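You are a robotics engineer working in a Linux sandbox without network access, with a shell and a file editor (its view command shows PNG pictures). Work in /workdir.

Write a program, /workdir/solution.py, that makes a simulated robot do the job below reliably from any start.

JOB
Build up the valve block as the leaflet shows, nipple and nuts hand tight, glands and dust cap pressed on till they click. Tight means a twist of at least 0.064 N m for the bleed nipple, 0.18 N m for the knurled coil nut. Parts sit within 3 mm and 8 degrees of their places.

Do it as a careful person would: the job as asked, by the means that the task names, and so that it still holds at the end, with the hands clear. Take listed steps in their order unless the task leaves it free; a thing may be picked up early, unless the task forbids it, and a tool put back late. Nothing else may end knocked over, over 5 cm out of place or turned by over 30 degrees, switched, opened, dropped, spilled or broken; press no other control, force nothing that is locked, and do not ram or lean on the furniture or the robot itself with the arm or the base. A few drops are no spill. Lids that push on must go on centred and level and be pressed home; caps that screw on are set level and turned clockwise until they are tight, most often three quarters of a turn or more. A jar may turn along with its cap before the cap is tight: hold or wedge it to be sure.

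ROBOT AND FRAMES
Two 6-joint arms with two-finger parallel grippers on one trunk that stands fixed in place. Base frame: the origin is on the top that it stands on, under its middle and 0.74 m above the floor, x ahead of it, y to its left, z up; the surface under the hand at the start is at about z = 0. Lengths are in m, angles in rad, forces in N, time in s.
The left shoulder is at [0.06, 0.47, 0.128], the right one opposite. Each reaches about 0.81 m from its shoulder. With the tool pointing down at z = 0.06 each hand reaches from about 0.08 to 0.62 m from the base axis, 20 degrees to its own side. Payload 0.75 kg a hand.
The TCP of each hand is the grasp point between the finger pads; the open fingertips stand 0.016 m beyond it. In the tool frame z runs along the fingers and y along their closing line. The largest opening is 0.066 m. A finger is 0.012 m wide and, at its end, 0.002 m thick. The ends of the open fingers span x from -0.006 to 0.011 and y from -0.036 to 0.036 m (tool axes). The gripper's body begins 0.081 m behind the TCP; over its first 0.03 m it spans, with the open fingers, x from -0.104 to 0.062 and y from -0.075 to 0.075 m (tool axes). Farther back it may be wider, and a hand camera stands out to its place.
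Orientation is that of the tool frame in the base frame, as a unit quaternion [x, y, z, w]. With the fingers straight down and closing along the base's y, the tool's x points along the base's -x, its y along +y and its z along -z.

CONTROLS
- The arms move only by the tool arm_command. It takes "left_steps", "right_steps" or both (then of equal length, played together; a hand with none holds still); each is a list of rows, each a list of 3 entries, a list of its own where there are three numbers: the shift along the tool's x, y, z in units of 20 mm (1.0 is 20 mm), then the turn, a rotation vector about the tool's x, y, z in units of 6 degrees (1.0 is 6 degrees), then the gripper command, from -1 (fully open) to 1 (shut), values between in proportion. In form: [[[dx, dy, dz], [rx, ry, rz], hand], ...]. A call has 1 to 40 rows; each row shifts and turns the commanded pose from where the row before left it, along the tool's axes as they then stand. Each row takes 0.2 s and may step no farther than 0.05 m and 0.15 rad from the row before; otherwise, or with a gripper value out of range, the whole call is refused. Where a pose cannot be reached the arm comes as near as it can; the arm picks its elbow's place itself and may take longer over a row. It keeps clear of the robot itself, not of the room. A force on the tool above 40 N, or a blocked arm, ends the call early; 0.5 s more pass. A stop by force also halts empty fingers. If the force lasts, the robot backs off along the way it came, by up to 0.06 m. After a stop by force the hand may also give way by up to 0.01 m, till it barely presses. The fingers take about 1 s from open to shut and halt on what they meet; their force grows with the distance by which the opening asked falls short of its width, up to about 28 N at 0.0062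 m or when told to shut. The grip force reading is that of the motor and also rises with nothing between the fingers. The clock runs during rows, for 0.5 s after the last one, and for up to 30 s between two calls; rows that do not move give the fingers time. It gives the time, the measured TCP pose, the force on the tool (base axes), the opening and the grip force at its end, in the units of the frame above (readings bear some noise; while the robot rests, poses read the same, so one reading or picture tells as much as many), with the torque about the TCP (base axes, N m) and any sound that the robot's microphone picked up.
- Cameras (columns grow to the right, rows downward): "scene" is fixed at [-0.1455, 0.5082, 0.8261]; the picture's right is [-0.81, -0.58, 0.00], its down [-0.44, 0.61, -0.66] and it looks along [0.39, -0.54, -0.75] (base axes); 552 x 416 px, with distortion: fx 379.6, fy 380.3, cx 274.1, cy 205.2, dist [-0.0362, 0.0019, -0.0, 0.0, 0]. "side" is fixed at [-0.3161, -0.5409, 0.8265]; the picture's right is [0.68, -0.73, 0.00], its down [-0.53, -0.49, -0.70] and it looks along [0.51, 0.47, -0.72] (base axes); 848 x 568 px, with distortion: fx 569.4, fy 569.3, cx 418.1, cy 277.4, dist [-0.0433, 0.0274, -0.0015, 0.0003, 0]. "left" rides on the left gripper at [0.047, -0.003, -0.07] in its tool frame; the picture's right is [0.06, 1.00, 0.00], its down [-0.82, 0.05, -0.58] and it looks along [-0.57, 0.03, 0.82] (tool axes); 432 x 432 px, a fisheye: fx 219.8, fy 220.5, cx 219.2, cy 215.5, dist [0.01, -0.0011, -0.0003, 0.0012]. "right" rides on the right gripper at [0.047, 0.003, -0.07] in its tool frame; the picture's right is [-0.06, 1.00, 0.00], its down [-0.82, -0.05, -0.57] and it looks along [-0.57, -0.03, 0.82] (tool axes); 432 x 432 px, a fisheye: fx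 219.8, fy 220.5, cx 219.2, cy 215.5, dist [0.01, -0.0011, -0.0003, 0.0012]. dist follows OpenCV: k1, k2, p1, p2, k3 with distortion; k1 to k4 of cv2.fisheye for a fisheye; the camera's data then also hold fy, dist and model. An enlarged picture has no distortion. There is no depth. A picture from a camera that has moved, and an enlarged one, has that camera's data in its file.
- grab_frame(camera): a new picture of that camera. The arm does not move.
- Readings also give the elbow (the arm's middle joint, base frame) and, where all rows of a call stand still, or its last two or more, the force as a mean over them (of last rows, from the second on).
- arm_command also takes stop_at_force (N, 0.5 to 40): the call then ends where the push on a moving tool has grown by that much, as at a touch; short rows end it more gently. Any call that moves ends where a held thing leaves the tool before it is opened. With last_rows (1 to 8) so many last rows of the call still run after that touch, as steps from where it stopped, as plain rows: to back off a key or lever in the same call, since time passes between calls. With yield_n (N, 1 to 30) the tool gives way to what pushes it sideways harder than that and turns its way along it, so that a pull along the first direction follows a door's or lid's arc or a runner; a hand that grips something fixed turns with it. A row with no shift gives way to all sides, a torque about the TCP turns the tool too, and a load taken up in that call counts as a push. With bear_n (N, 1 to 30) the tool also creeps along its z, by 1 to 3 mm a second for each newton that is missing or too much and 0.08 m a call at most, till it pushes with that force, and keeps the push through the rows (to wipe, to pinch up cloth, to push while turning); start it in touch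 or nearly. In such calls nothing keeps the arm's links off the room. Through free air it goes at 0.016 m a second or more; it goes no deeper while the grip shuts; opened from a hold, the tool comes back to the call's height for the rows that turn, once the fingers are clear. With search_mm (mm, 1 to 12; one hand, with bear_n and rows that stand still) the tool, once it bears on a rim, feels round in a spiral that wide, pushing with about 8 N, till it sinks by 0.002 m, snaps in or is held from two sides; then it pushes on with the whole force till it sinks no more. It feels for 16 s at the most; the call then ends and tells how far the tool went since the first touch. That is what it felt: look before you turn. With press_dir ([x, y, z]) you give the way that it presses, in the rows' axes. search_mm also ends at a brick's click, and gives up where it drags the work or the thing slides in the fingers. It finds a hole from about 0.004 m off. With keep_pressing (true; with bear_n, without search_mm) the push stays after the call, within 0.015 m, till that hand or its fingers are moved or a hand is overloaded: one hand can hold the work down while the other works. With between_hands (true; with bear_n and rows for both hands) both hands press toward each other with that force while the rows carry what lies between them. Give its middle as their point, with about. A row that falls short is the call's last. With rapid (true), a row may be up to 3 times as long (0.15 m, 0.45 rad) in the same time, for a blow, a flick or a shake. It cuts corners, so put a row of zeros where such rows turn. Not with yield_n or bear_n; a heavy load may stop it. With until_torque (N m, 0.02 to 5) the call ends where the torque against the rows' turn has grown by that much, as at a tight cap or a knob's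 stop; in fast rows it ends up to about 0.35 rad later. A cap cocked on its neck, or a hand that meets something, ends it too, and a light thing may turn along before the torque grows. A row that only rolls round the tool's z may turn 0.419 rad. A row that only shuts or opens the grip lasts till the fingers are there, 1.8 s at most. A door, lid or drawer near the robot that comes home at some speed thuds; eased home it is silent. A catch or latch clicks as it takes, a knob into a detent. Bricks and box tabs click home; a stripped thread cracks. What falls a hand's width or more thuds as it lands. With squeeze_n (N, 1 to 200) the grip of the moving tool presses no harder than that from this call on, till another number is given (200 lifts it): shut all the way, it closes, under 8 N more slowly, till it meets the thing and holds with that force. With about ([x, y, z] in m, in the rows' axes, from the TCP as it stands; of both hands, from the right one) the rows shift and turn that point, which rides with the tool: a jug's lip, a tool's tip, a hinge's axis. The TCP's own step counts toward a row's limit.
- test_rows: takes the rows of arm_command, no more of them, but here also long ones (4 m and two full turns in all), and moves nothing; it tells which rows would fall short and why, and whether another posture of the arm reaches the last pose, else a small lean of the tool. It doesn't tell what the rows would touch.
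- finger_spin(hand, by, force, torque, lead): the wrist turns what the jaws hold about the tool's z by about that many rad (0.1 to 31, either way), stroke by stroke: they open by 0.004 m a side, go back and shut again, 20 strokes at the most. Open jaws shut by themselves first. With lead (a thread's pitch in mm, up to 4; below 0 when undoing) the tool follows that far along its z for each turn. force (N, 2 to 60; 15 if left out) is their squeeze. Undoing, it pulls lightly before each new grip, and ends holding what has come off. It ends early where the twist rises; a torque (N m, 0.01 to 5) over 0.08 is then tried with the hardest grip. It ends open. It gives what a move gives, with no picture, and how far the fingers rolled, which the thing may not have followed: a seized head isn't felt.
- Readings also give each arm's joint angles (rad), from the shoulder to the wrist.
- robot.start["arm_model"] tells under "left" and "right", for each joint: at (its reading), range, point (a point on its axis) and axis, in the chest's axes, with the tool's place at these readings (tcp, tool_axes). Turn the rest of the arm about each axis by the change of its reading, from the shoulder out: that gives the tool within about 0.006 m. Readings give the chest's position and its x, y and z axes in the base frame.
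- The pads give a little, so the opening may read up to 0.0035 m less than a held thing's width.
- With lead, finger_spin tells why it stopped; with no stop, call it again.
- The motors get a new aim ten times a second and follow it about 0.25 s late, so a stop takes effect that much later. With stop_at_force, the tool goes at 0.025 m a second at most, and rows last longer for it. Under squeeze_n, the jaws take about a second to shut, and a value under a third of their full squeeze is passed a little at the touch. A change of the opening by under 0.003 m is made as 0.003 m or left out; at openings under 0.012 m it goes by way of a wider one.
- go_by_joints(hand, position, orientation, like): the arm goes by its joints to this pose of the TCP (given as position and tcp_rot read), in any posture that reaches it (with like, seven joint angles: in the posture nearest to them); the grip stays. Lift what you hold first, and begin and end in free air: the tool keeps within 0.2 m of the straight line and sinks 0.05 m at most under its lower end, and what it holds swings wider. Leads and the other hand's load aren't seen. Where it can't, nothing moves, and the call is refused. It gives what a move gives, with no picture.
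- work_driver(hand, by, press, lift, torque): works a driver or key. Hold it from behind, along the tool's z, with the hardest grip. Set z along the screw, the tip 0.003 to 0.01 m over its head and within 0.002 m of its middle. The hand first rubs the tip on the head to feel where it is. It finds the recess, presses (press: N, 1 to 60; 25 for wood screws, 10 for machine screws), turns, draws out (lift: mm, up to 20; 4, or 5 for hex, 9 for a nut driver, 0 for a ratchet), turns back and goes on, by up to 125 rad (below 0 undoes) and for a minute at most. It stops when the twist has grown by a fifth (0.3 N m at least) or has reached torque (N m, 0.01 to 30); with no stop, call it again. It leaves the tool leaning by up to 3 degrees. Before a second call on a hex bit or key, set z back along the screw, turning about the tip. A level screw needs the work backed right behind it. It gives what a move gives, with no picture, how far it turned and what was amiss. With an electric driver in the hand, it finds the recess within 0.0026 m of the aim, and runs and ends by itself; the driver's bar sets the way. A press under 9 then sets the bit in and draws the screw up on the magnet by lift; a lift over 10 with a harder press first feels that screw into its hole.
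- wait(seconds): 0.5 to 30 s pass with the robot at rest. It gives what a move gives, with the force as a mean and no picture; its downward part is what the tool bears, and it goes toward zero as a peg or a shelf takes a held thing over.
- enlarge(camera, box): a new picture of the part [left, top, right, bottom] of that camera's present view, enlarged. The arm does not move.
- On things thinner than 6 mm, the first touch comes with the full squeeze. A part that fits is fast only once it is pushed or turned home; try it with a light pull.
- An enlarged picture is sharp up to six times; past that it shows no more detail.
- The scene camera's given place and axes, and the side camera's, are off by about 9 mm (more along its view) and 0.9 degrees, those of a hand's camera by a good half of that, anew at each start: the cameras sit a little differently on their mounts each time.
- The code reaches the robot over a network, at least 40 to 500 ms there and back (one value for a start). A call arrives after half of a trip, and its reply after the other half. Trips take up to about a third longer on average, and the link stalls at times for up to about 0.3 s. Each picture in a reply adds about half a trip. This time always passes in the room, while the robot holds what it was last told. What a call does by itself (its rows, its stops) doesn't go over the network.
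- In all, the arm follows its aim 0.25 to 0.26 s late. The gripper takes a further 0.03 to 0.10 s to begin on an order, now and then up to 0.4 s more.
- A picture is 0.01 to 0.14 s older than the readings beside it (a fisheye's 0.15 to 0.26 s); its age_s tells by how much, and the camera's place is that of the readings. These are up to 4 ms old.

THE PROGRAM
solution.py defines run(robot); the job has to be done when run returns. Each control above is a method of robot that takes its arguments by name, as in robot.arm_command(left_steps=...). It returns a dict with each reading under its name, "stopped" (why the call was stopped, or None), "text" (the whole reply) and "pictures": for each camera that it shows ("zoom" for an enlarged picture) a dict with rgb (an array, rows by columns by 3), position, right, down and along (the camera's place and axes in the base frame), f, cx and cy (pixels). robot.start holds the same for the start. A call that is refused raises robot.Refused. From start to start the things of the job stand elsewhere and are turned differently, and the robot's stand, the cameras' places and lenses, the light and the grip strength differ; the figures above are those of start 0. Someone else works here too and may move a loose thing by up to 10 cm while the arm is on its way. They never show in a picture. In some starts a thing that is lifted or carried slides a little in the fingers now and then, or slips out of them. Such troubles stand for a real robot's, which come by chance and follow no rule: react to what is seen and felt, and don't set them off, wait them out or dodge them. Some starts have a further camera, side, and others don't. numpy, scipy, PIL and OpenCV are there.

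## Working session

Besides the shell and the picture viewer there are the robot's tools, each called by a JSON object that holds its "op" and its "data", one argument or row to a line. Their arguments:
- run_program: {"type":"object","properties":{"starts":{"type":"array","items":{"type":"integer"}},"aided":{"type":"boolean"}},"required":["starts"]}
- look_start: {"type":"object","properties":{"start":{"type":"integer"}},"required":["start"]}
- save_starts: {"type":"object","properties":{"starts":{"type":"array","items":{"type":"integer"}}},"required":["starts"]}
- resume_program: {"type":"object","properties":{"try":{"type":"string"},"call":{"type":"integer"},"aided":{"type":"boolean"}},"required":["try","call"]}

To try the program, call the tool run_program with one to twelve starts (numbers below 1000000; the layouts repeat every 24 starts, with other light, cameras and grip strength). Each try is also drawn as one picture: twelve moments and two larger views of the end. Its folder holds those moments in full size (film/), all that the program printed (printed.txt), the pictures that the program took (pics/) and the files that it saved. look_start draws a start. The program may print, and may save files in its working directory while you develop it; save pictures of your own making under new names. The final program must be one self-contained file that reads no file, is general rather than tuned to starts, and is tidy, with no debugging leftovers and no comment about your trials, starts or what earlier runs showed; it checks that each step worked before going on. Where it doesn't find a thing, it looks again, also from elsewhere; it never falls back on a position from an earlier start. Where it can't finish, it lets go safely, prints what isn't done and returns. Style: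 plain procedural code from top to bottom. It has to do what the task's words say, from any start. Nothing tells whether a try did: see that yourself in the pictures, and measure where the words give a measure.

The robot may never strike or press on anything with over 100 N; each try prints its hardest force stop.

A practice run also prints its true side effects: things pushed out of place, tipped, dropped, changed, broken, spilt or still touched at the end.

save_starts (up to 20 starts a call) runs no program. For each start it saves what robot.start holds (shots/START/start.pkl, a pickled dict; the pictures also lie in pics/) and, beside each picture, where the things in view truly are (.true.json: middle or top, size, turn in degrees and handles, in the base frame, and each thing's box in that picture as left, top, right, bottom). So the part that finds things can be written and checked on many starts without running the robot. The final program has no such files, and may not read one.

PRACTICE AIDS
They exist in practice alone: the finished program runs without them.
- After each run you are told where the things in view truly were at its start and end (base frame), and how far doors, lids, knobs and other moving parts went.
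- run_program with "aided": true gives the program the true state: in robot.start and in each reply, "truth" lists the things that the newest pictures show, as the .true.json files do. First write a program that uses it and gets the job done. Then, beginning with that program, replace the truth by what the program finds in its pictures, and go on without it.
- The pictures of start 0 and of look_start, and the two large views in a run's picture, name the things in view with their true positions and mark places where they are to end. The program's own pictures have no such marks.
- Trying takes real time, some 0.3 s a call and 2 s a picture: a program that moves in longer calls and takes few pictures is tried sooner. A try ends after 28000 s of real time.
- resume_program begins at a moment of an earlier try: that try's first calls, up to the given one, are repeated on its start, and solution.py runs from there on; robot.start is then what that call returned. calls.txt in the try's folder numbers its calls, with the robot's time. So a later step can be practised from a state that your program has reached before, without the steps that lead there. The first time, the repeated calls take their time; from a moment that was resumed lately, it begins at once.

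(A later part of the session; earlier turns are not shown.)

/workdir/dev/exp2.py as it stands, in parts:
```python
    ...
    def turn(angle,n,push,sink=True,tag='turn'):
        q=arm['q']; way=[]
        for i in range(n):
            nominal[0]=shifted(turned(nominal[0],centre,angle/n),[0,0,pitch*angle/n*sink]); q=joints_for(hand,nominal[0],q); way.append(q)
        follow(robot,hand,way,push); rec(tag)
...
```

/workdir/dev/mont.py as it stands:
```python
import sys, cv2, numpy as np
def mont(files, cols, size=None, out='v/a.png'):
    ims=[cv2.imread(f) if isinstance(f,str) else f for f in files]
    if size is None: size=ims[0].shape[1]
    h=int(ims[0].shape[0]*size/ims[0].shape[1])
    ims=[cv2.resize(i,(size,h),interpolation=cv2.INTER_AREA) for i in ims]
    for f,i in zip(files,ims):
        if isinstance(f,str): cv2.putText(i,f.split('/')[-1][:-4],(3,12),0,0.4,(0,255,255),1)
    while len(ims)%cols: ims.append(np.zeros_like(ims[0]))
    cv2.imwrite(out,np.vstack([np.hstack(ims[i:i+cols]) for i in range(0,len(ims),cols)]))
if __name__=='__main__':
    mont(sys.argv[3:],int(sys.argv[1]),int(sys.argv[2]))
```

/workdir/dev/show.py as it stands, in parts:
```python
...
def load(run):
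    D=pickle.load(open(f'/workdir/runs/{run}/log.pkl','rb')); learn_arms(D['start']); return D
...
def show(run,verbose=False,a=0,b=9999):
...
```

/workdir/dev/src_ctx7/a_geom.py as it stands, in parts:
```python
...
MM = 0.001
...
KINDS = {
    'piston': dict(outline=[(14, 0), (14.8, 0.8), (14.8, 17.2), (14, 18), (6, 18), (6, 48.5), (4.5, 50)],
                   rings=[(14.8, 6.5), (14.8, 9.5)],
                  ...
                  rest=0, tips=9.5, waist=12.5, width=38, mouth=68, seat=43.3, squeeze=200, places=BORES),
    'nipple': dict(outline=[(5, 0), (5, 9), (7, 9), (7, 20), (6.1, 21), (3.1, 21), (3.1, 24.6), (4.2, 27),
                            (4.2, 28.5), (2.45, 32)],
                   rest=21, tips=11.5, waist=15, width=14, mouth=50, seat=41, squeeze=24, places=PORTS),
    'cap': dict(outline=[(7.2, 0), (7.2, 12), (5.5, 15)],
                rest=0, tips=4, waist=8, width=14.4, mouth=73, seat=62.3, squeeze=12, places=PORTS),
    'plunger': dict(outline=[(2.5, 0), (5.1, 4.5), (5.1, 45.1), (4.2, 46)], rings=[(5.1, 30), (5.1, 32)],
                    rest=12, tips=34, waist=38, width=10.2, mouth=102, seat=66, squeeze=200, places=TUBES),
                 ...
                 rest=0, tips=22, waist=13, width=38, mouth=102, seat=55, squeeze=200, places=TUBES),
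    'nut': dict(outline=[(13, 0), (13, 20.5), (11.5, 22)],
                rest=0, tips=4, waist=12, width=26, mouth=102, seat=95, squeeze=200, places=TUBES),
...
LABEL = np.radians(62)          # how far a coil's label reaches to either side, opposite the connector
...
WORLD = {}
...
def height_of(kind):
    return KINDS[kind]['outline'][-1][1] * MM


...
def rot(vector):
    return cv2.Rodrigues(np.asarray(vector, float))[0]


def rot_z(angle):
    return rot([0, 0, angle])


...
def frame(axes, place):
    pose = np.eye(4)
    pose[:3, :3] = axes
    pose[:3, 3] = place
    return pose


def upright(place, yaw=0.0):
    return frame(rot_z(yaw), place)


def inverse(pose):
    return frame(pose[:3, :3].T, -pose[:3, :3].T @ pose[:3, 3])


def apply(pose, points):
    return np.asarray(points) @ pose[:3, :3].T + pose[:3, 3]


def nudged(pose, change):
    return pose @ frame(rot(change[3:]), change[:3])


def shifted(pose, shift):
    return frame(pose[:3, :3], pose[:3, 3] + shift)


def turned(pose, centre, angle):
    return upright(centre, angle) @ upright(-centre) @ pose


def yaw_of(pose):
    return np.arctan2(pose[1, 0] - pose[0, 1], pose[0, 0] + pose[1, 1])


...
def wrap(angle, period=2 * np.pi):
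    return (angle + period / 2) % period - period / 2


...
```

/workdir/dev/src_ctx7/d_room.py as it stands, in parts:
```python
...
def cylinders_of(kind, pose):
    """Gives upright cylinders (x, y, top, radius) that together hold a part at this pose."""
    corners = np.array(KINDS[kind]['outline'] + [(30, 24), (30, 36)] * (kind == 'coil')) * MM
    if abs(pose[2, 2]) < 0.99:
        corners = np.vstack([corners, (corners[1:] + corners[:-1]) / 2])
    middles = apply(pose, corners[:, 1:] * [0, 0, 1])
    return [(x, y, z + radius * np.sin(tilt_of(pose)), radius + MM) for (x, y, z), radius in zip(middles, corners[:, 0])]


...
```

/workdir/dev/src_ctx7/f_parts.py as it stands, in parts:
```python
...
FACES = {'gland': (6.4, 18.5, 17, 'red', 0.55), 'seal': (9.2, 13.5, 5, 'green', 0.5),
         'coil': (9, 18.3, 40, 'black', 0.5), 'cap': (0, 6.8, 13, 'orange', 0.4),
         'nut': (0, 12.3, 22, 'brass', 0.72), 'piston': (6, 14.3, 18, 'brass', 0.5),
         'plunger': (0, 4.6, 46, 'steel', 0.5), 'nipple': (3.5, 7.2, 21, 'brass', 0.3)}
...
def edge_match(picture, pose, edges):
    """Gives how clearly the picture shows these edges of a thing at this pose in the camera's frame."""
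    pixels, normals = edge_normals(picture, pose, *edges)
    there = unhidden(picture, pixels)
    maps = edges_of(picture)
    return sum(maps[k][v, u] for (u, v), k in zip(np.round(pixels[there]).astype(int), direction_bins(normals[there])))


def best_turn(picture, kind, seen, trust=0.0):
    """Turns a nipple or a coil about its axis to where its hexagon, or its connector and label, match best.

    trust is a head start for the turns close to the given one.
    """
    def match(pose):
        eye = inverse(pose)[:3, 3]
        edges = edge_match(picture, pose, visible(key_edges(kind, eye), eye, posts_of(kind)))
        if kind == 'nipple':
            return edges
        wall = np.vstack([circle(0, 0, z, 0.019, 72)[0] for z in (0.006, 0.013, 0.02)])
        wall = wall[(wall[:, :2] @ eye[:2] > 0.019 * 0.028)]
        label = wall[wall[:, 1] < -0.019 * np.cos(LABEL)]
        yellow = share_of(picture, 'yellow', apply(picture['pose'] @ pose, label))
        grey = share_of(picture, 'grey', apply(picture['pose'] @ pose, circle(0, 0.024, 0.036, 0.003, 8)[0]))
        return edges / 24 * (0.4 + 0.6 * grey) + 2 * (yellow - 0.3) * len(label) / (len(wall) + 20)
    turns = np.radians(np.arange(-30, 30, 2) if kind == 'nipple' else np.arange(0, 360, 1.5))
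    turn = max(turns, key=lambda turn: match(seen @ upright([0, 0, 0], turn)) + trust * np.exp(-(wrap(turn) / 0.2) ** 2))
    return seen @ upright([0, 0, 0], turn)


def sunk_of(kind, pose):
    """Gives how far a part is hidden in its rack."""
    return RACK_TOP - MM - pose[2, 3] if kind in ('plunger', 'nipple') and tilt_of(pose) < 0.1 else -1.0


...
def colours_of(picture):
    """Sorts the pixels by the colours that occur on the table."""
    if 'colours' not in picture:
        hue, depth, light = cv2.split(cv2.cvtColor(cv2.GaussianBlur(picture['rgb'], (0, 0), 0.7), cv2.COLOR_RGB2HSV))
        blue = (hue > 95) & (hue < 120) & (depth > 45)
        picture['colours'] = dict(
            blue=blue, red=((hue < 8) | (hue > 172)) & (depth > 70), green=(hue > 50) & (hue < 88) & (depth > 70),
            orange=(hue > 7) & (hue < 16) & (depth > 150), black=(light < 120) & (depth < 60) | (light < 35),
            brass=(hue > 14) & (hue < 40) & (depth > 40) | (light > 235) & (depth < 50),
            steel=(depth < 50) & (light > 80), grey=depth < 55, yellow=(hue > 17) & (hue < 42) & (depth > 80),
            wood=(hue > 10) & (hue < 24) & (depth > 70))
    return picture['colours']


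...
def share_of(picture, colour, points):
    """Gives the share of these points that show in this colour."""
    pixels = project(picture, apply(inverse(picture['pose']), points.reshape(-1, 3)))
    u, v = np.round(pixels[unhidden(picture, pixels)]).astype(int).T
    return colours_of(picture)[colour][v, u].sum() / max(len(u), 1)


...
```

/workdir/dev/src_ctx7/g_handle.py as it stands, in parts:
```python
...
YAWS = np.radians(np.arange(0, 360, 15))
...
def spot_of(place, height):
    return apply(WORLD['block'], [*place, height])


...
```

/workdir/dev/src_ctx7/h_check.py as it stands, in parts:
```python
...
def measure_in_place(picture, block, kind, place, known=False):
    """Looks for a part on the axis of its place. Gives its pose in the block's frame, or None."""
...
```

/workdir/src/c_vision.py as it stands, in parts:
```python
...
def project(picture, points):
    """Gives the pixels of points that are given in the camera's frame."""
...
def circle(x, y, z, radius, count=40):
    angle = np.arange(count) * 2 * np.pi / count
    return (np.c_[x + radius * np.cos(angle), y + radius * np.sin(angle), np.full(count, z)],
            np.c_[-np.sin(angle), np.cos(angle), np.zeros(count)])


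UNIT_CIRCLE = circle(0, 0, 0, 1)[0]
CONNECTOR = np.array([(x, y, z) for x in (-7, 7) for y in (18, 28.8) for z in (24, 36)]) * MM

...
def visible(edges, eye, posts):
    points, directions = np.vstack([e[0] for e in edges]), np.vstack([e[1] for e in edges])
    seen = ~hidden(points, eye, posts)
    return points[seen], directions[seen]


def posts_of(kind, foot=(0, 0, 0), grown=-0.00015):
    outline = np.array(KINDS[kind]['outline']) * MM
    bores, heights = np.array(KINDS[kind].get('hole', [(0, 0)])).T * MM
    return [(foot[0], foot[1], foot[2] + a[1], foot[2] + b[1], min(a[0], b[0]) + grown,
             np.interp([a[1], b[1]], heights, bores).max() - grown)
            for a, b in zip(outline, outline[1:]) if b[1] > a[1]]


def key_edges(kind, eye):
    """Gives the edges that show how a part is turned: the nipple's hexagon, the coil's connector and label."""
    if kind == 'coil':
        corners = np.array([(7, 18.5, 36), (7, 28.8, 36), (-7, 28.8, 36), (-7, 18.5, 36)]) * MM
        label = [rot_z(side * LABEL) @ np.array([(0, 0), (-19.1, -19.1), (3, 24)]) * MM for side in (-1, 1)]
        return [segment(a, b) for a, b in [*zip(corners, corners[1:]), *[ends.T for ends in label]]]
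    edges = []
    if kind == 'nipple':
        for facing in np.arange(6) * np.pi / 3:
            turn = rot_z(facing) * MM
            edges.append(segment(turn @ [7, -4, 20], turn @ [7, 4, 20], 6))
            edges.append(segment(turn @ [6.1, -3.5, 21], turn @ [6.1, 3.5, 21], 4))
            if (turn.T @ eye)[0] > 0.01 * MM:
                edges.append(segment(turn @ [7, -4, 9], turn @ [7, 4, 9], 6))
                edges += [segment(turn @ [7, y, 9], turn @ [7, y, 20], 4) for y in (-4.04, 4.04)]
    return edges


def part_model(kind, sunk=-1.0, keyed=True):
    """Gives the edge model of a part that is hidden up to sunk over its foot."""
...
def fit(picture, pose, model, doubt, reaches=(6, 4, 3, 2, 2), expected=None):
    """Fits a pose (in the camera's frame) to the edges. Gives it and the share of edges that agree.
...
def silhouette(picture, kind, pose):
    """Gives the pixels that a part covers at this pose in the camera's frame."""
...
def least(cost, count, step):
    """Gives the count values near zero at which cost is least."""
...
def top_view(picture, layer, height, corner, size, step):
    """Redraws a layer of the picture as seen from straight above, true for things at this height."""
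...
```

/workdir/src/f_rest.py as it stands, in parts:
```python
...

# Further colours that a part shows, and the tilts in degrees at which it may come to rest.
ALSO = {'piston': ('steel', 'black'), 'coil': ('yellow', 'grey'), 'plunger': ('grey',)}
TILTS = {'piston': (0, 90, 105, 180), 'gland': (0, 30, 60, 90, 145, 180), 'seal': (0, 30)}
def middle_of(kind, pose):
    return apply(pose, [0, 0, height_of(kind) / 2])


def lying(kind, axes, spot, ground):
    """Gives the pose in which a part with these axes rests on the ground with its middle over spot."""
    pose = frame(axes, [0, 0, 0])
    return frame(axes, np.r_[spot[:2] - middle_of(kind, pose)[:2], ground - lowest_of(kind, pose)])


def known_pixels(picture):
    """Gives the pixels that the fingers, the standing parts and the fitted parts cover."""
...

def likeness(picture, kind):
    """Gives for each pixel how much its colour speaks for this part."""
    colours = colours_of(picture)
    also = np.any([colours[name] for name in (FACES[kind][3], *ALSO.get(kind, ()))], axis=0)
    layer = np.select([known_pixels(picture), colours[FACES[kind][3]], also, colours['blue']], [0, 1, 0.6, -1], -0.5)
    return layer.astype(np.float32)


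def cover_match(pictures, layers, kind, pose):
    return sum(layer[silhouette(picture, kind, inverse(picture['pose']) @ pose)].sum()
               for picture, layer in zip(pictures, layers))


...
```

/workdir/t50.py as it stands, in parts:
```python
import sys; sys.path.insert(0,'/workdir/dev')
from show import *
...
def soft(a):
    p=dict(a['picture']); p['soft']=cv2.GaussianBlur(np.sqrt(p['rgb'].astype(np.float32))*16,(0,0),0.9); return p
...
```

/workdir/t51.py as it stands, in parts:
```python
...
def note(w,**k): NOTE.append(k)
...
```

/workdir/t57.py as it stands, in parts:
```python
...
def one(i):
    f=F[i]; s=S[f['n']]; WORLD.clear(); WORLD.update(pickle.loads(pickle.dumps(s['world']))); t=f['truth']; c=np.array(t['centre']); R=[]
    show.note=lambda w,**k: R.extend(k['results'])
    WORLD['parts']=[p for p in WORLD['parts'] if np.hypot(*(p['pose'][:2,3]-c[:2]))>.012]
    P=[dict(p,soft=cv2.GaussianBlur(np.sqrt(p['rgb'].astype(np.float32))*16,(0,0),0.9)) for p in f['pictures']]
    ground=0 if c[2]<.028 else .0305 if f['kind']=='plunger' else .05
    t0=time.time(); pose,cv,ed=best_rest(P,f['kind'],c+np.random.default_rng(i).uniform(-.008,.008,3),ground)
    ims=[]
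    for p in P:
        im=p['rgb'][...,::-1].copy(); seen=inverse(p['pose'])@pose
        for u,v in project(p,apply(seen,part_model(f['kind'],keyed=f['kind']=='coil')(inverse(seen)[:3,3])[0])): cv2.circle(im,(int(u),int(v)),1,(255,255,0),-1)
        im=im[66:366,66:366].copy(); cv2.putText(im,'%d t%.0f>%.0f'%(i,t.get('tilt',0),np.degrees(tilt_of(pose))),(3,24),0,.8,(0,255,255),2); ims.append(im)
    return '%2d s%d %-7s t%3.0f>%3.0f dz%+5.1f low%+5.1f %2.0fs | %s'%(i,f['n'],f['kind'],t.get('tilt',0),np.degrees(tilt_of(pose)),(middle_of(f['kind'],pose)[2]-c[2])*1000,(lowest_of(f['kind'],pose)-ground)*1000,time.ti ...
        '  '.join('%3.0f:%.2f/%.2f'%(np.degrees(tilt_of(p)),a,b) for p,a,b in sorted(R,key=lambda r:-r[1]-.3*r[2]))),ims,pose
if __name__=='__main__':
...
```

```bash
cd /workdir; cat t50.py; cat > t59.py <<'E'
from t50 import *
import show; NOTE=[]; show.note=lambda w,**k: NOTE.append(k)
for kind in sys.argv[1:]:
    Z=[];Y={0:[],1:[]};SH=[];miss=0;false=0
    for a in A:
        if a['kind']!=kind: continue
        p=soft(a); WORLD['fitted']=a['fitted']; WORLD['block']=a['wb']; known=(kind,a['place']) in a['fitted']
        loc=measure_in_place(p,a['block'],kind,a['place'],known)
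        spot=spot_of(a['place'],0); T=[t for t in a['truth'] if t['kind']==kind and np.hypot(*(t['centre'][:2]-spot[:2]))<.015]
        if loc is None: miss+=bool(T); continue
        if not T: false+=1; continue
        Z.append(loc[2,3]*1000-(T[0]['centre'][2]*1000-height_of(kind)*500)); SH.append(NOTE[-1]['share'])
        if kind=='coil': Y[known].append(np.degrees(wrap(yaw_of(loc)-np.radians(T[0]['yaw'])+np.sign(yaw_of(a['wb']))*np.pi/2)))
    print(kind,len(Z),'miss',miss,'false',false,'dz %.1f sd %.1f max %.1f share %.2f'%(np.mean(Z),np.std(Z),np.abs(Z).max(),np.mean(SH)))
    for k,v in Y.items():
        if v: print('  known',k,'yaw %.1f sd %.1f'%(np.mean(v),np.std(v)),np.sort(np.round(v)).astype(int))
E
python3 t59.py piston nipple plunger coil nut cap
python3 - <<'E'
import sys; sys.path.insert(0,'/workdir')
from dev.sub import *
sub('src/a_geom.py',"[(14, 0), (14.8, 0.8), (14.8, 17.2)","[(12.5, 0), (14.8, 2.5), (14.8, 17.2)",
 "[(2.5, 0), (5.1, 4.5),","[(1.7, 0), (5.1, 6),",
 "outline=[(13, 0), (13, 20.5), (11.5, 22)],","outline=[(12.3, 0), (13, 0.7), (13, 18.5), (11, 22)], rings=[(8.8, 0)],",
 "(7.2, 12), (5.5, 15)],","(7.2, 12), (5.5, 15)], rings=[(5.2, 0)],",
 "[(5, 0), (5, 9), (7, 9)","[(4.7, 0), (4.7, 9), (7, 9)")
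sub('src/c_vision.py',"for z in (24, 36)]","for z in (20, 36)]","(-19.1, -19.1), (3, 24)]","(-19.1, -19.1), (9, 31)]")
sub('src/f_parts.py',"for z in (0.006, 0.013, 0.02)]","for z in (0.012, 0.02, 0.028)]")
sub('src/d_room.py',"[(30, 24), (30, 36)]","[(30, 20), (30, 36)]")
E
echo; python3 t59.py piston nipple plunger coil nut cap
```

```text
import sys; sys.path.insert(0,'/workdir/dev')
from show import *
from mont import mont
import os
if not os.path.exists('after.pkl'):
    A=[]
    for n in (0,1,2,3,4,5,6,8,9,10,12,13):
        D=load('015_start%d'%n)
        for l in D['log']:
            if l['what']=='after':
                state_at(D,l['call']); p=full(D,l); p.pop('soft'); A.append(dict(n=n,call=l['call'],kind=l['kind'],place=l['place'],block=l['block'],fitted=l['fitted'],picture=p,truth=truths(D,l['call']-1,l['call']),wb=WORLD['block']))
    pickle.dump(A,open('after.pkl','wb'))
A=pickle.load(open('after.pkl','rb'))
def soft(a):
    p=dict(a['picture']); p['soft']=cv2.GaussianBlur(np.sqrt(p['rgb'].astype(np.float32))*16,(0,0),0.9); return p
if __name__=='__main__':
  R=[]
  for a in A:
    if a['kind'] not in('plunger','cap'): continue
    p=soft(a); lens=inverse(p['pose'])@a['block']
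    for tube in TUBES:
        px=project(p,apply(lens,[[*tube,.102],[*tube,.112]]))
        if not (inside(p,px,15).all() and unhidden(p,px).all()): continue
        there=('plunger',tube) in a['fitted'] or (a['kind']=='plunger' and a['place']==tube and (a['n'],tube)!=(10,None))
        pose=lens@upright([*tube,.066]); eye=inverse(pose)[:3,3]
        e=part_model('plunger',.037,False)(eye); m1=edge_match(p,pose,e)/len(e[0])
        c=circle(0,0,.036,.0055,48); hid=hidden(c[0],eye,posts_of('plunger',grown=-.0006)); e2=(c[0][hid],c[1][hid]); m2=edge_match(p,pose,e2)/len(e2[0]) if hid.sum()>3 else np.nan
        if np.isnan(m2): continue
        top=circle(0,0,.046,.0046,48); far=top[0][:,:2]@eye[:2]<0; m3=edge_match(p,pose,(top[0][far],top[1][far]))/far.sum()
        u=px.mean(0).astype(int); crop=cv2.getRectSubPix(p['rgb'][...,::-1].copy(),(90,90),tuple(map(float,u)))
        R.append((there,m1,m2,m3,a['n'],a['call'],crop,a['place']==tube))
  for th in (False,True):
    r=[x for x in R if x[0]==th]; V=np.array([x[1:4] for x in r]); print(th,len(r)); print(np.percentile(np.c_[V,V[:,2]-V[:,1]],[0,3,10,50,90,97,100],axis=0).T.round(2).tolist())
  r=sorted([x for x in R if x[0]],key=lambda x:x[3]-x[2])[:10]+sorted([x for x in R if not x[0]],key=lambda x:x[2]-x[3])[:10]
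  ims=[]
  for x in r:
    im=cv2.resize(x[6],(180,180)); cv2.putText(im,'%d:%d %d'%(x[4],x[5],x[7]),(2,14),0,.5,(0,255,255),1); cv2.putText(im,'%.2f %.2f %.2f'%x[1:4],(2,174),0,.5,(0,255,255),1); ims.append(im)
  mont(ims,10,170)
piston 24 miss 0 false 0 dz 0.4 sd 0.5 max 1.1 share 0.80
nipple 24 miss 0 false 0 dz 0.4 sd 0.3 max 1.0 share 0.74
plunger 34 miss 0 false 0 dz 0.2 sd 1.1 max 3.5 share 0.78
coil 117 miss 0 false 0 dz 0.4 sd 1.1 max 4.4 share 0.57
  known 0 yaw -0.4 sd 1.7 [-10  -3  -3  -3  -2  -2  -2  -2  -2  -2  -2  -2  -2  -2  -2  -2  -2  -2  -1  -1  -1  -1  -1  -1  -1  -1  -1  -1  -1  -1  -1  -1  -1  -1  -1  -1  -1   0   0   0   0   0   0   0   0   0   0   0   0   0   0   0   0   0
   0   0   0   0   0   0   0   0   0   0   0   1   1   1   1   1   1   1   1   1   1   1   1   1   1   2   2   2   3   3   5]
  known 1 yaw -0.8 sd 2.4 [-8 -5 -4 -3 -3 -3 -2 -2 -2 -2 -2 -2 -1 -1 -1 -1 -1 -1  0  0  0  0  0  0  1  1  1  2  2  3  3  6]
nut 18 miss 0 false 32 dz -1.0 sd 1.3 max 5.4 share 0.54
cap 14 miss 0 false 0 dz -0.3 sd 1.2 max 4.6 share 0.78

piston 24 miss 0 false 0 dz 0.4 sd 0.5 max 1.1 share 0.80
nipple 24 miss 0 false 0 dz 0.4 sd 0.3 max 1.0 share 0.74
plunger 34 miss 0 false 0 dz 0.2 sd 1.1 max 3.5 share 0.78
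coil 117 miss 0 false 0 dz 0.4 sd 1.1 max 4.7 share 0.57
  known 0 yaw -0.2 sd 1.4 [-3 -3 -3 -2 -2 -2 -2 -2 -2 -2 -2 -2 -2 -2 -2 -1 -1 -1 -1 -1 -1 -1 -1 -1 -1 -1 -1 -1 -1 -1 -1 -1 -1 -1 -1 -1  0  0  0  0  0  0  0  0  0  0  0  0  0  0  0  0  0  0  0  0  0  0  0  0  0  0  0  0  0  1  1  1  1  1  1  1  1
  1  1  1  1  1  1  2  2  2  4  4  5]
  known 1 yaw -0.9 sd 2.5 [-8 -5 -4 -4 -3 -3 -2 -2 -2 -2 -2 -2 -1 -1 -1 -1 -1 -1  0  0  0  0  0  0  1  1  1  2  2  3  3  6]
nut 18 miss 0 false 32 dz -0.3 sd 2.0 max 8.1 share 0.82
cap 14 miss 0 false 0 dz -0.3 sd 1.2 max 4.6 share 0.78
```

```bash
cd /workdir; python3 - <<'E'
import sys; sys.path.insert(0,'/workdir')
from dev.sub import *
cut('src/f_rest.py','def cover_match(',None,'''def stencil(picture, kind, pose):
    """Gives weights for the pixels that a part covers, and opposite ones for those just round it."""
    covered = silhouette(picture, kind, inverse(picture['pose']) @ pose).astype(np.uint8)
    around = cv2.dilate(covered, np.ones((13, 13))) - covered
    return sum(mask * np.float32(weight / max(cv2.countNonZero(mask), 1)) for mask, weight in ((covered, 0.5), (around, -0.5)))


def best_spot(pictures, layers, kind, pose):
    """Slides a part over its ground to where its outline fits its colours best. Gives the match and the pose."""
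    middle, match = middle_of(kind, pose), 0
    for picture, layer in zip(pictures, layers):
        anchor = np.clip(project(picture, apply(inverse(picture['pose']), [middle]))[0], 0, len(layer) - 1).astype(int)
        sums = cv2.filter2D(layer, -1, stencil(picture, kind, pose), anchor=anchor.tolist(), borderType=cv2.BORDER_CONSTANT)
        match = match + top_view(picture, sums, middle[2], middle[:2] - 25 * MM, (51, 51), MM)
    v, u = np.unravel_index(match.argmax(), match.shape)
    return match.max(), shifted(pose, np.array([u - 25, v - 25, 0]) * MM)


def best_rest(pictures, kind, spot, ground):
    """Finds how a part lies near spot. Gives its pose and how well its colours and its edges match."""
    layers, model = [likeness(picture, kind) for picture in pictures], part_model(kind, keyed=kind == 'coil')
    half = upright([0, 0, height_of(kind) / 2])

    def colours(pose):
        return np.mean([np.vdot(layer, stencil(picture, kind, pose)) for picture, layer in zip(pictures, layers)])

    def edges(pose):
        return np.mean([fit(picture, inverse(picture['pose']) @ pose, model, [0.0003] * 3 + [0.01] * 3, (5, 3, 2))[1]
                        for picture in pictures])

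    def refined(pose):
        def moved(values):
            change = np.r_[values[:3] * MM, values[3:5] * 0.06, values[5:].sum() * 0.1]
            return nudged(pose @ half, change) @ inverse(half)
        return moved(least(lambda values: 1e4 * (1e-3 * values @ values - colours(moved(values))), 5 + (kind == 'coil'), 1.5))

    guesses = []
    for tilt in np.radians(TILTS.get(kind, (0, 90, 180))):
        rests = [lying(kind, rot_z(yaw) @ rot([0, tilt, 0]), spot, ground) for yaw in (YAWS if np.sin(tilt) > 0.1 else [0])]
        pose = max((best_spot(pictures, layers, kind, pose) for pose in rests), key=lambda result: result[0])[1]
        guesses += [pose] + [turned(pose, middle_of(kind, pose), np.pi)] * int(abs(np.cos(tilt)) < 0.1)
    if kind == 'coil':
        guesses = [max((pose @ upright([0, 0, 0], turn) for turn in YAWS), key=colours) for pose in guesses]
    results = [(pose, colours(pose), edges(pose)) for pose in map(refined, sorted(guesses, key=colours)[-4:])]
    note('rests', kind=kind, results=results)
    return max(results, key=lambda result: result[1] + 0.3 * result[2])
''')
E
python3 t57.py nut,coil,cap
```

```text
 2 s0 nut     t  0>  0 dz +2.0 low +2.0  2s |   0:0.90/0.84  179:0.90/0.47   86:0.79/0.17   95:0.79/0.14
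10 s2 nut     t 90> 92 dz -0.2 low -0.5  2s |  92:0.94/0.65   88:0.91/0.41  172:0.80/0.27    7:0.79/0.24
24 s5 nut     t 90> 88 dz +0.9 low +0.6  2s |  88:0.87/0.35   92:0.87/0.25  174:0.73/0.22    2:0.72/0.22
 0 s0 coil    t  0>  4 dz +1.0 low -0.2  2s |   4:0.75/0.55  175:0.70/0.42   90:0.59/0.07   94:0.52/0.08
 3 s0 coil    t 90> 90 dz +3.9 low +1.7  2s |  90:0.82/0.64   91:0.74/0.67   12:0.56/0.12  173:0.49/0.14
13 s2 coil    t 11>166 dz +0.6 low -1.0  2s | 166:0.63/0.47   14:0.58/0.42   87:0.56/0.12   93:0.52/0.15
18 s4 coil    t180>173 dz -0.2 low -2.3  2s | 173:0.42/0.08    6:0.42/0.07   85:0.40/0.12   91:0.39/0.09
27 s5 coil    t 90> 86 dz +1.8 low -1.5  2s |  86:0.69/0.33   94:0.66/0.22   16:0.50/0.06  177:0.39/0.10
36 s7 coil    t  0>  2 dz +1.1 low +0.6  2s |   2:0.76/0.72  175:0.65/0.47   85:0.64/0.14   94:0.63/0.09
37 s7 coil    t  0>  2 dz +1.2 low +0.7  2s |   2:0.69/0.75  172:0.63/0.37   89:0.59/0.14   88:0.59/0.12
39 s7 coil    t 90> 89 dz +2.2 low +0.9  2s |  89:0.77/0.68   91:0.78/0.56   19:0.61/0.12  165:0.49/0.07
50 s9 coil    t 90> 94 dz -0.8 low -1.3  2s |  94:0.42/0.13   15:0.38/0.10   90:0.37/0.10  175:0.35/0.07
 7 s0 cap     t 90> 91 dz +0.7 low +0.4  2s |  91:0.91/0.65   93:0.86/0.44   22:0.77/0.32  168:0.72/0.27
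16 s2 cap     t  0>  1 dz +0.6 low +1.0  2s |   1:0.91/0.79  179:0.90/0.60   90:0.79/0.14   90:0.79/0.14
33 s5 cap     t  0>  2 dz +1.2 low +1.5  2s |   2:0.88/0.79  178:0.88/0.59   91:0.77/0.19   91:0.77/0.18
42 s7 cap     t 90> 90 dz +1.8 low +1.6  2s |  90:0.90/0.70   90:0.87/0.34  175:0.72/0.30   14:0.72/0.30
52 s9 cap     t 90> 91 dz +1.0 low +0.7  2s |  91:0.88/0.65   91:0.84/0.37    6:0.69/0.25  177:0.69/0.23
```

View /workdir/v/a.png

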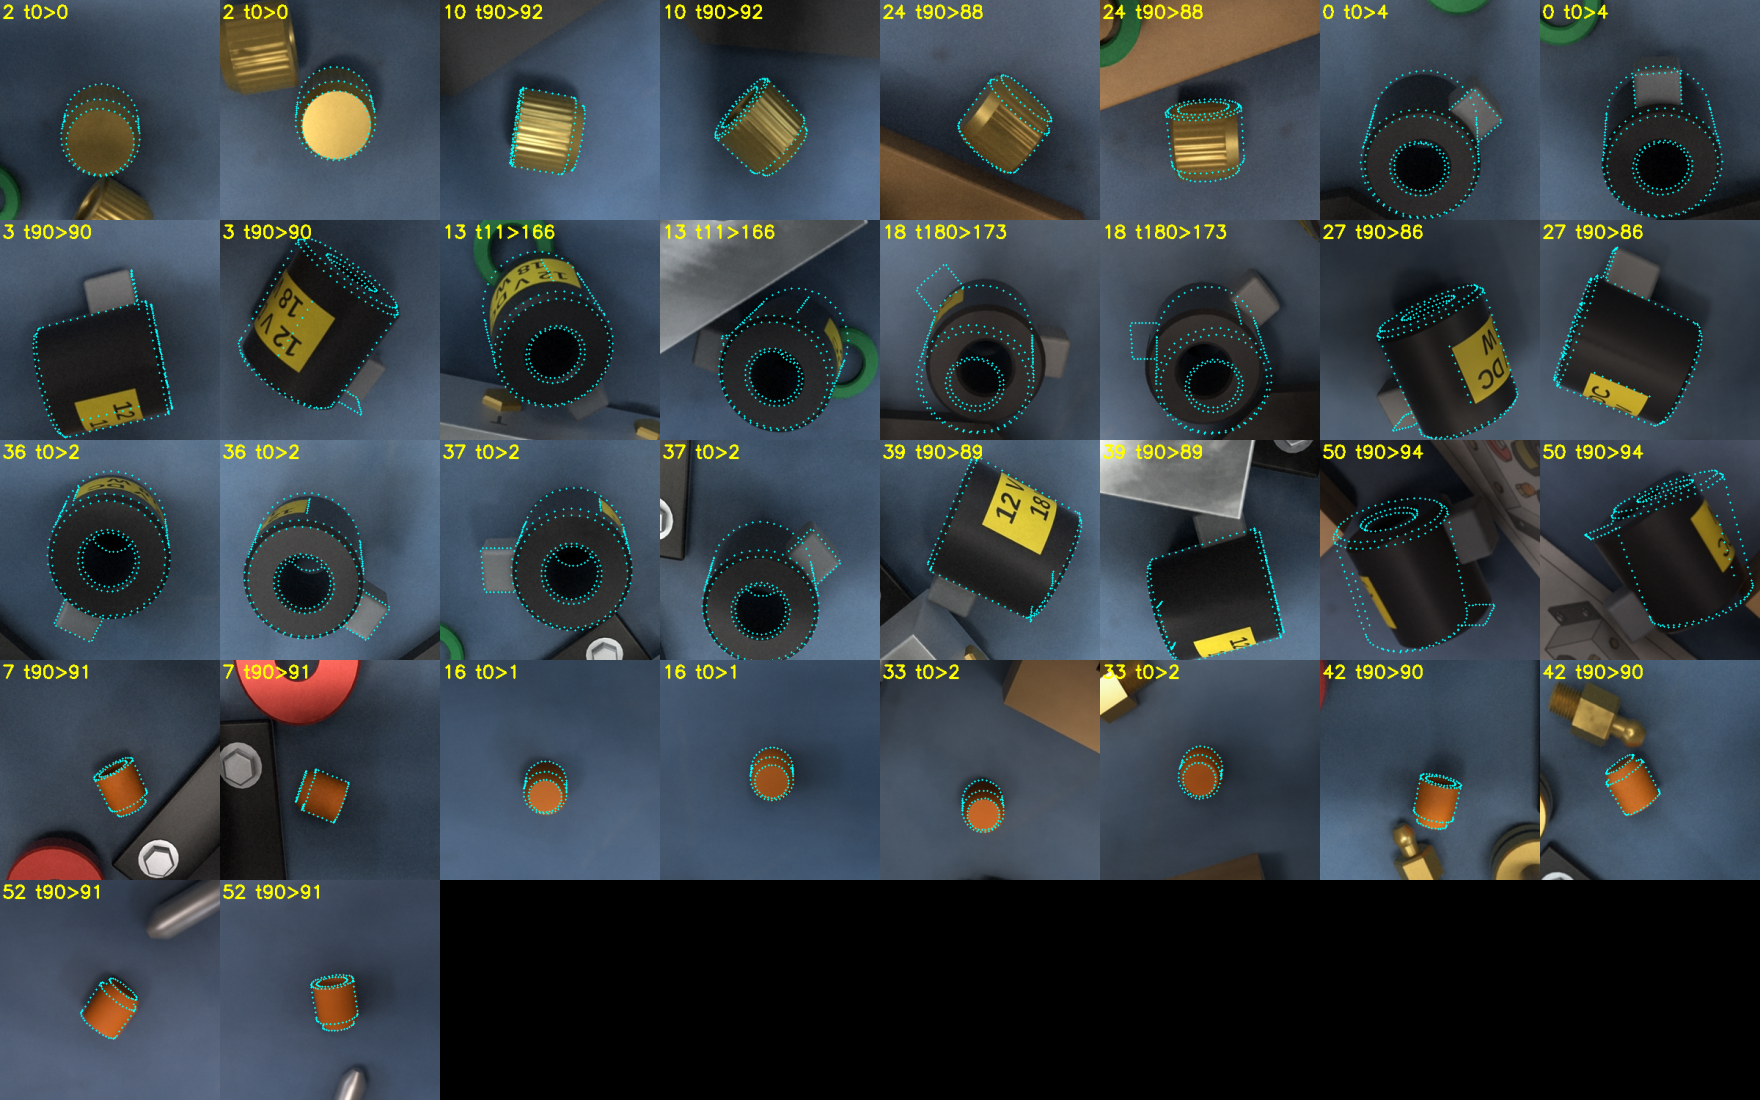

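```bash
cd /workdir; cat > t60.py <<'E'
import sys; sys.path.insert(0,'/workdir/dev')
from show import *
from mont import mont
F,S=pickle.load(open('fallen.pkl','rb')); ims=[]
for i in (0,13,18,50,27,15,34,9):
    for p in F[i]['pictures'][:1]:
        rgb=cv2.GaussianBlur(p['rgb'].astype(np.float32),(0,0),1.2); b=(rgb[...,2]-rgb[...,0])/(rgb[...,2]+rgb[...,0]+8); blue=colours_of(p)['blue']; m=np.median(b[blue])
        print(i,'%.2f'%m,blue.mean().round(2))
        ims+=[p['rgb'][...,::-1],cv2.cvtColor((np.clip(b/m,0,1.3)/1.3*255).astype(np.uint8),cv2.COLOR_GRAY2BGR),np.dstack([blue,colours_of(p)['black'],colours_of(p)['grey']]).astype(np.uint8)*255]
mont(ims,6,280)
E
python3 t60.py
```

```text
0 0.18 0.75
13 0.23 0.66
18 0.14 0.71
50 0.16 0.5
27 0.15 0.79
15 0.22 0.74
34 0.15 0.78
9 0.18 0.72
```

View /workdir/v/a.png

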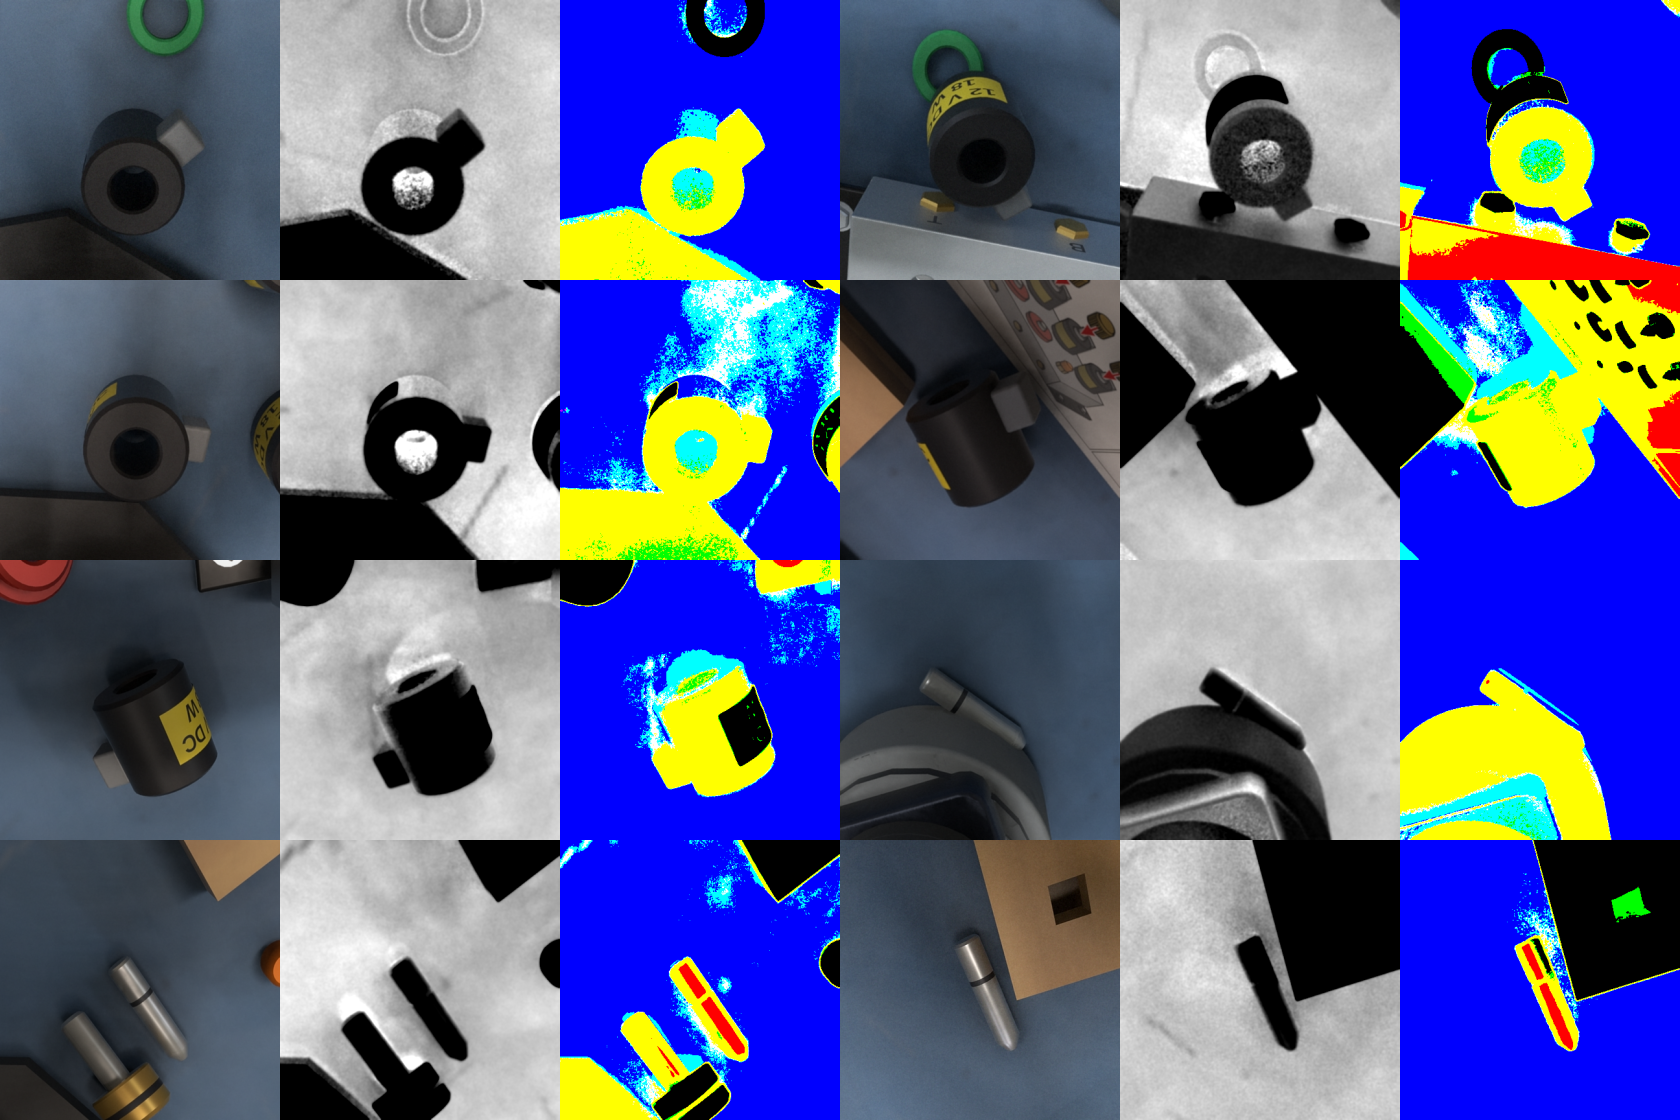

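```bash
cd /workdir; python3 - <<'E'
import sys; sys.path.insert(0,'/workdir')
from dev.sub import *
sub('src/f_parts.py','''        picture['colours'] = dict(
            blue=blue, red''','''        usual_depth, usual_light = (np.median(layer[blue]) if blue.any() else 70 for layer in (depth, light))
        dull = np.where((hue > 85) & (hue < 135), depth < 0.6 * usual_depth, depth < 60)
        picture['colours'] = dict(
            dull=dull, bare=blue & ~dull & (light > 0.6 * usual_light),
            blue=blue, red''')
cut('src/f_parts.py','def best_turn(','def sunk_of(','''def turn_match(picture, kind, seen):
    """Gives how well a nipple's hexagon, or a coil's connector and label, match at this pose in the camera's frame."""
    eye = inverse(seen)[:3, 3]
    edges = edge_match(picture, seen, visible(key_edges(kind, eye), eye, posts_of(kind)))
    if kind == 'nipple':
        return edges
    wall = np.vstack([circle(0, 0, z, 0.019, 72)[0] for z in (0.012, 0.02, 0.028)])
    wall = wall[(wall[:, :2] @ eye[:2] > 0.019 * 0.028)]
    label = wall[wall[:, 1] < -0.019 * np.cos(LABEL)]
    yellow = share_of(picture, 'yellow', apply(picture['pose'] @ seen, label))
    grey = share_of(picture, 'grey', apply(picture['pose'] @ seen, circle(0, 0.024, 0.036, 0.003, 8)[0]))
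    return edges / 24 * (0.4 + 0.6 * grey) + 2 * (yellow - 0.3) * len(label) / (len(wall) + 20)


def best_turn(picture, kind, seen, trust=0.0):
    """Turns a nipple or a coil about its axis to where it matches best. trust favours the given turn."""
    turns = np.radians(np.arange(-30, 30, 2) if kind == 'nipple' else np.arange(0, 360, 1.5))
    matches = [turn_match(picture, kind, seen @ upright([0, 0, 0], turn)) for turn in turns]
    return seen @ upright([0, 0, 0], turns[np.argmax(matches + trust * np.exp(-(wrap(turns) / 0.2) ** 2))])


''')
sub('src/f_rest.py',"""# Further colours that a part shows, and the tilts in degrees at which it may come to rest.
ALSO = {'piston': ('steel', 'black'), 'coil': ('yellow', 'grey'), 'plunger': ('grey',)}""","""# The colours that a part shows if not just that of its face, and the tilts in degrees at which it may rest.
SHOWS = {'piston': ('brass', 'dull'), 'coil': ('dull', 'yellow'), 'plunger': ('dull',)}""")
cut('src/f_rest.py','def likeness(','def stencil(','''def likeness(picture, kind):
    """Gives for each pixel whether its colour speaks for this part (1) or shows the table (-1)."""
    colours = colours_of(picture)
    own = np.any([colours[name] for name in SHOWS.get(kind, [FACES[kind][3]])], axis=0)
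    return np.select([known_pixels(picture), own, colours['bare']], [0, 1, -1]).astype(np.float32)


''')
cut('src/f_rest.py','    def colours(pose):',None,'''    def colours(pose):
        return np.mean([np.vdot(layer, stencil(picture, kind, pose)) for picture, layer in zip(pictures, layers)])

    def edges(pose):
        return np.mean([fit(picture, inverse(picture['pose']) @ pose, model, [0.0003] * 3 + [0.01] * 3, (5, 3, 2))[1]
                        for picture in pictures])

    def keyed(pose):
        return colours(pose) + 0.1 * np.mean([turn_match(picture, kind, inverse(picture['pose']) @ pose) for picture in pictures])

    def refined(pose):
        def moved(values):
            change = np.r_[values[:3] * MM, values[3:5] * 0.06, values[5:].sum() * 0.1]
            return nudged(pose @ half, change) @ inverse(half)
        if kind == 'coil':
            pose = max((pose @ upright([0, 0, 0], turn) for turn in YAWS), key=keyed)
        return moved(least(lambda values: 1e4 * (1e-3 * values @ values - colours(moved(values))), 5 + (kind == 'coil'), 1.5))

    guesses = []
    for tilt in np.radians(TILTS.get(kind, (0, 90, 180))):
        rests = [lying(kind, rot_z(yaw) @ rot([0, tilt, 0]), spot, ground) for yaw in (YAWS if np.sin(tilt) > 0.1 else [0])]
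        spots = [best_spot(pictures, layers, kind, pose) for pose in rests]
        guesses += [spots[i] for i in range(len(spots)) if spots[i - 1][0] <= spots[i][0] >= spots[(i + 1) % len(spots)][0]]
    guesses.sort(key=lambda guess: -guess[0])
    poses = [refined(pose) for _, pose in guesses[:7]]
    results = [(pose, (keyed if kind == 'coil' else colours)(pose), edges(pose)) for pose in poses]
    note('rests', kind=kind, results=results)
    return max(results, key=lambda result: result[1] + 0.3 * result[2])
''')
sub('t57.py',"key=lambda r:-r[1]-.3*r[2])","key=lambda r:-r[1]-.3*r[2])[:4]")
E
python3 t57.py nut,coil,cap,seal
```

```text
 2 s0 nut     t  0>  1 dz +1.7 low +1.4  2s |   1:0.67/0.77  178:0.67/0.39   84:0.62/0.14   96:0.62/0.13
10 s2 nut     t 90> 92 dz +0.7 low +0.4  2s |  92:0.73/0.67   88:0.72/0.47   89:0.68/0.33  168:0.66/0.31
24 s5 nut     t 90> 87 dz +2.3 low +1.7  2s |  87:0.67/0.42   93:0.66/0.36   87:0.65/0.32   94:0.65/0.23
 0 s0 coil    t  0>  5 dz +1.5 low -0.0  3s |   5:0.74/0.47  174:0.63/0.42   78:0.56/0.11   89:0.52/0.11
 3 s0 coil    t 90> 90 dz +4.0 low +1.9  3s |  90:0.78/0.66   90:0.67/0.65   97:0.56/0.14   95:0.55/0.13
13 s2 coil    t 11> 90 dz -2.0 low +0.8  3s |  90:0.43/0.17   84:0.42/0.17   90:0.42/0.14   94:0.42/0.15
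18 s4 coil    t180>176 dz +2.2 low +1.1  3s | 176:0.66/0.40    2:0.62/0.51   91:0.50/0.14   89:0.49/0.14
27 s5 coil    t 90> 87 dz +1.7 low -1.2  3s |  87:0.91/0.48   90:0.74/0.63  105:0.67/0.13   91:0.55/0.18
36 s7 coil    t  0>178 dz +2.3 low +1.8  3s | 178:0.67/0.69   82:0.65/0.12   87:0.61/0.13   91:0.60/0.15
37 s7 coil    t  0>  2 dz +1.3 low +0.6  3s |   2:0.75/0.71  179:0.62/0.73   98:0.58/0.14   82:0.56/0.15
39 s7 coil    t 90> 91 dz +2.5 low +1.1  3s |  91:0.79/0.60   88:0.74/0.52   90:0.62/0.19   82:0.59/0.19
50 s9 coil    t 90> 89 dz -1.2 low -0.7  3s |  89:0.57/0.60   87:0.49/0.14   90:0.46/0.13   89:0.46/0.12
 7 s0 cap     t 90> 90 dz +0.9 low +0.7  2s |  90:0.75/0.53   94:0.71/0.32   28:0.69/0.26   94:0.63/0.29
16 s2 cap     t  0>  1 dz +1.5 low +1.9  2s |   1:0.82/0.80  179:0.82/0.53   93:0.77/0.18   88:0.76/0.20
33 s5 cap     t  0>  2 dz +1.0 low +1.2  2s |   2:0.80/0.79  179:0.80/0.60   87:0.77/0.21   94:0.77/0.18
42 s7 cap     t 90> 88 dz +2.2 low +1.7  2s |  88:0.78/0.58   92:0.75/0.37   93:0.65/0.24   87:0.62/0.26
52 s9 cap     t 90> 91 dz +1.2 low +0.9  2s |  91:0.76/0.59   91:0.74/0.33   12:0.63/0.30  166:0.64/0.21
 1 s0 seal    t  0>  4 dz +2.1 low +1.7  2s |   4:0.54/0.79   10:0.54/0.53   22:0.52/0.46   26:0.45/0.32
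 4 s0 seal    t 21> 31 dz-40.5 low -0.4  2s |  31:0.12/0.16    5:0.11/0.18   34:0.12/0.16   32:0.11/0.18
11 s2 seal    t  0> 12 dz -0.3 low -2.3  2s |  12:0.45/0.45   26:0.44/0.36   15:0.42/0.36   36:0.43/0.30
12 s2 seal    t 22> 29 dz-36.3 low +4.2  2s |  29:0.12/0.23   26:0.13/0.17   30:0.11/0.21   32:0.11/0.14
19 s4 seal    t180>  8 dz +2.3 low +1.0  2s |   8:0.46/0.49   14:0.45/0.49   23:0.43/0.35
20 s4 seal    t180>  7 dz +1.8 low +0.7  2s |   7:0.69/0.66   12:0.66/0.58   23:0.66/0.43
25 s5 seal    t  0>  7 dz +1.4 low +0.4  2s |   7:0.68/0.70   23:0.67/0.44   22:0.66/0.43   19:0.64/0.45
26 s5 seal    t180>  9 dz +1.5 low +0.1  2s |   9:0.40/0.55   11:0.39/0.47   28:0.35/0.31   26:0.29/0.34
38 s7 seal    t  0>  5 dz +1.6 low +1.0  2s |   5:0.74/0.80   14:0.71/0.56   21:0.71/0.50   26:0.59/0.45
40 s7 seal    t  0>  5 dz +1.0 low +0.5  2s |   5:0.36/0.60   12:0.36/0.45   13:0.35/0.46   10:0.34/0.48
48 s9 seal    t  0>  8 dz +1.1 low -0.2  2s |   8:0.57/0.58   11:0.56/0.49   21:0.54/0.47   21:0.53/0.41
49 s9 seal    t  0>  6 dz +0.3 low -0.6  2s |   6:0.26/0.45   19:0.26/0.29   27:0.22/0.28
```

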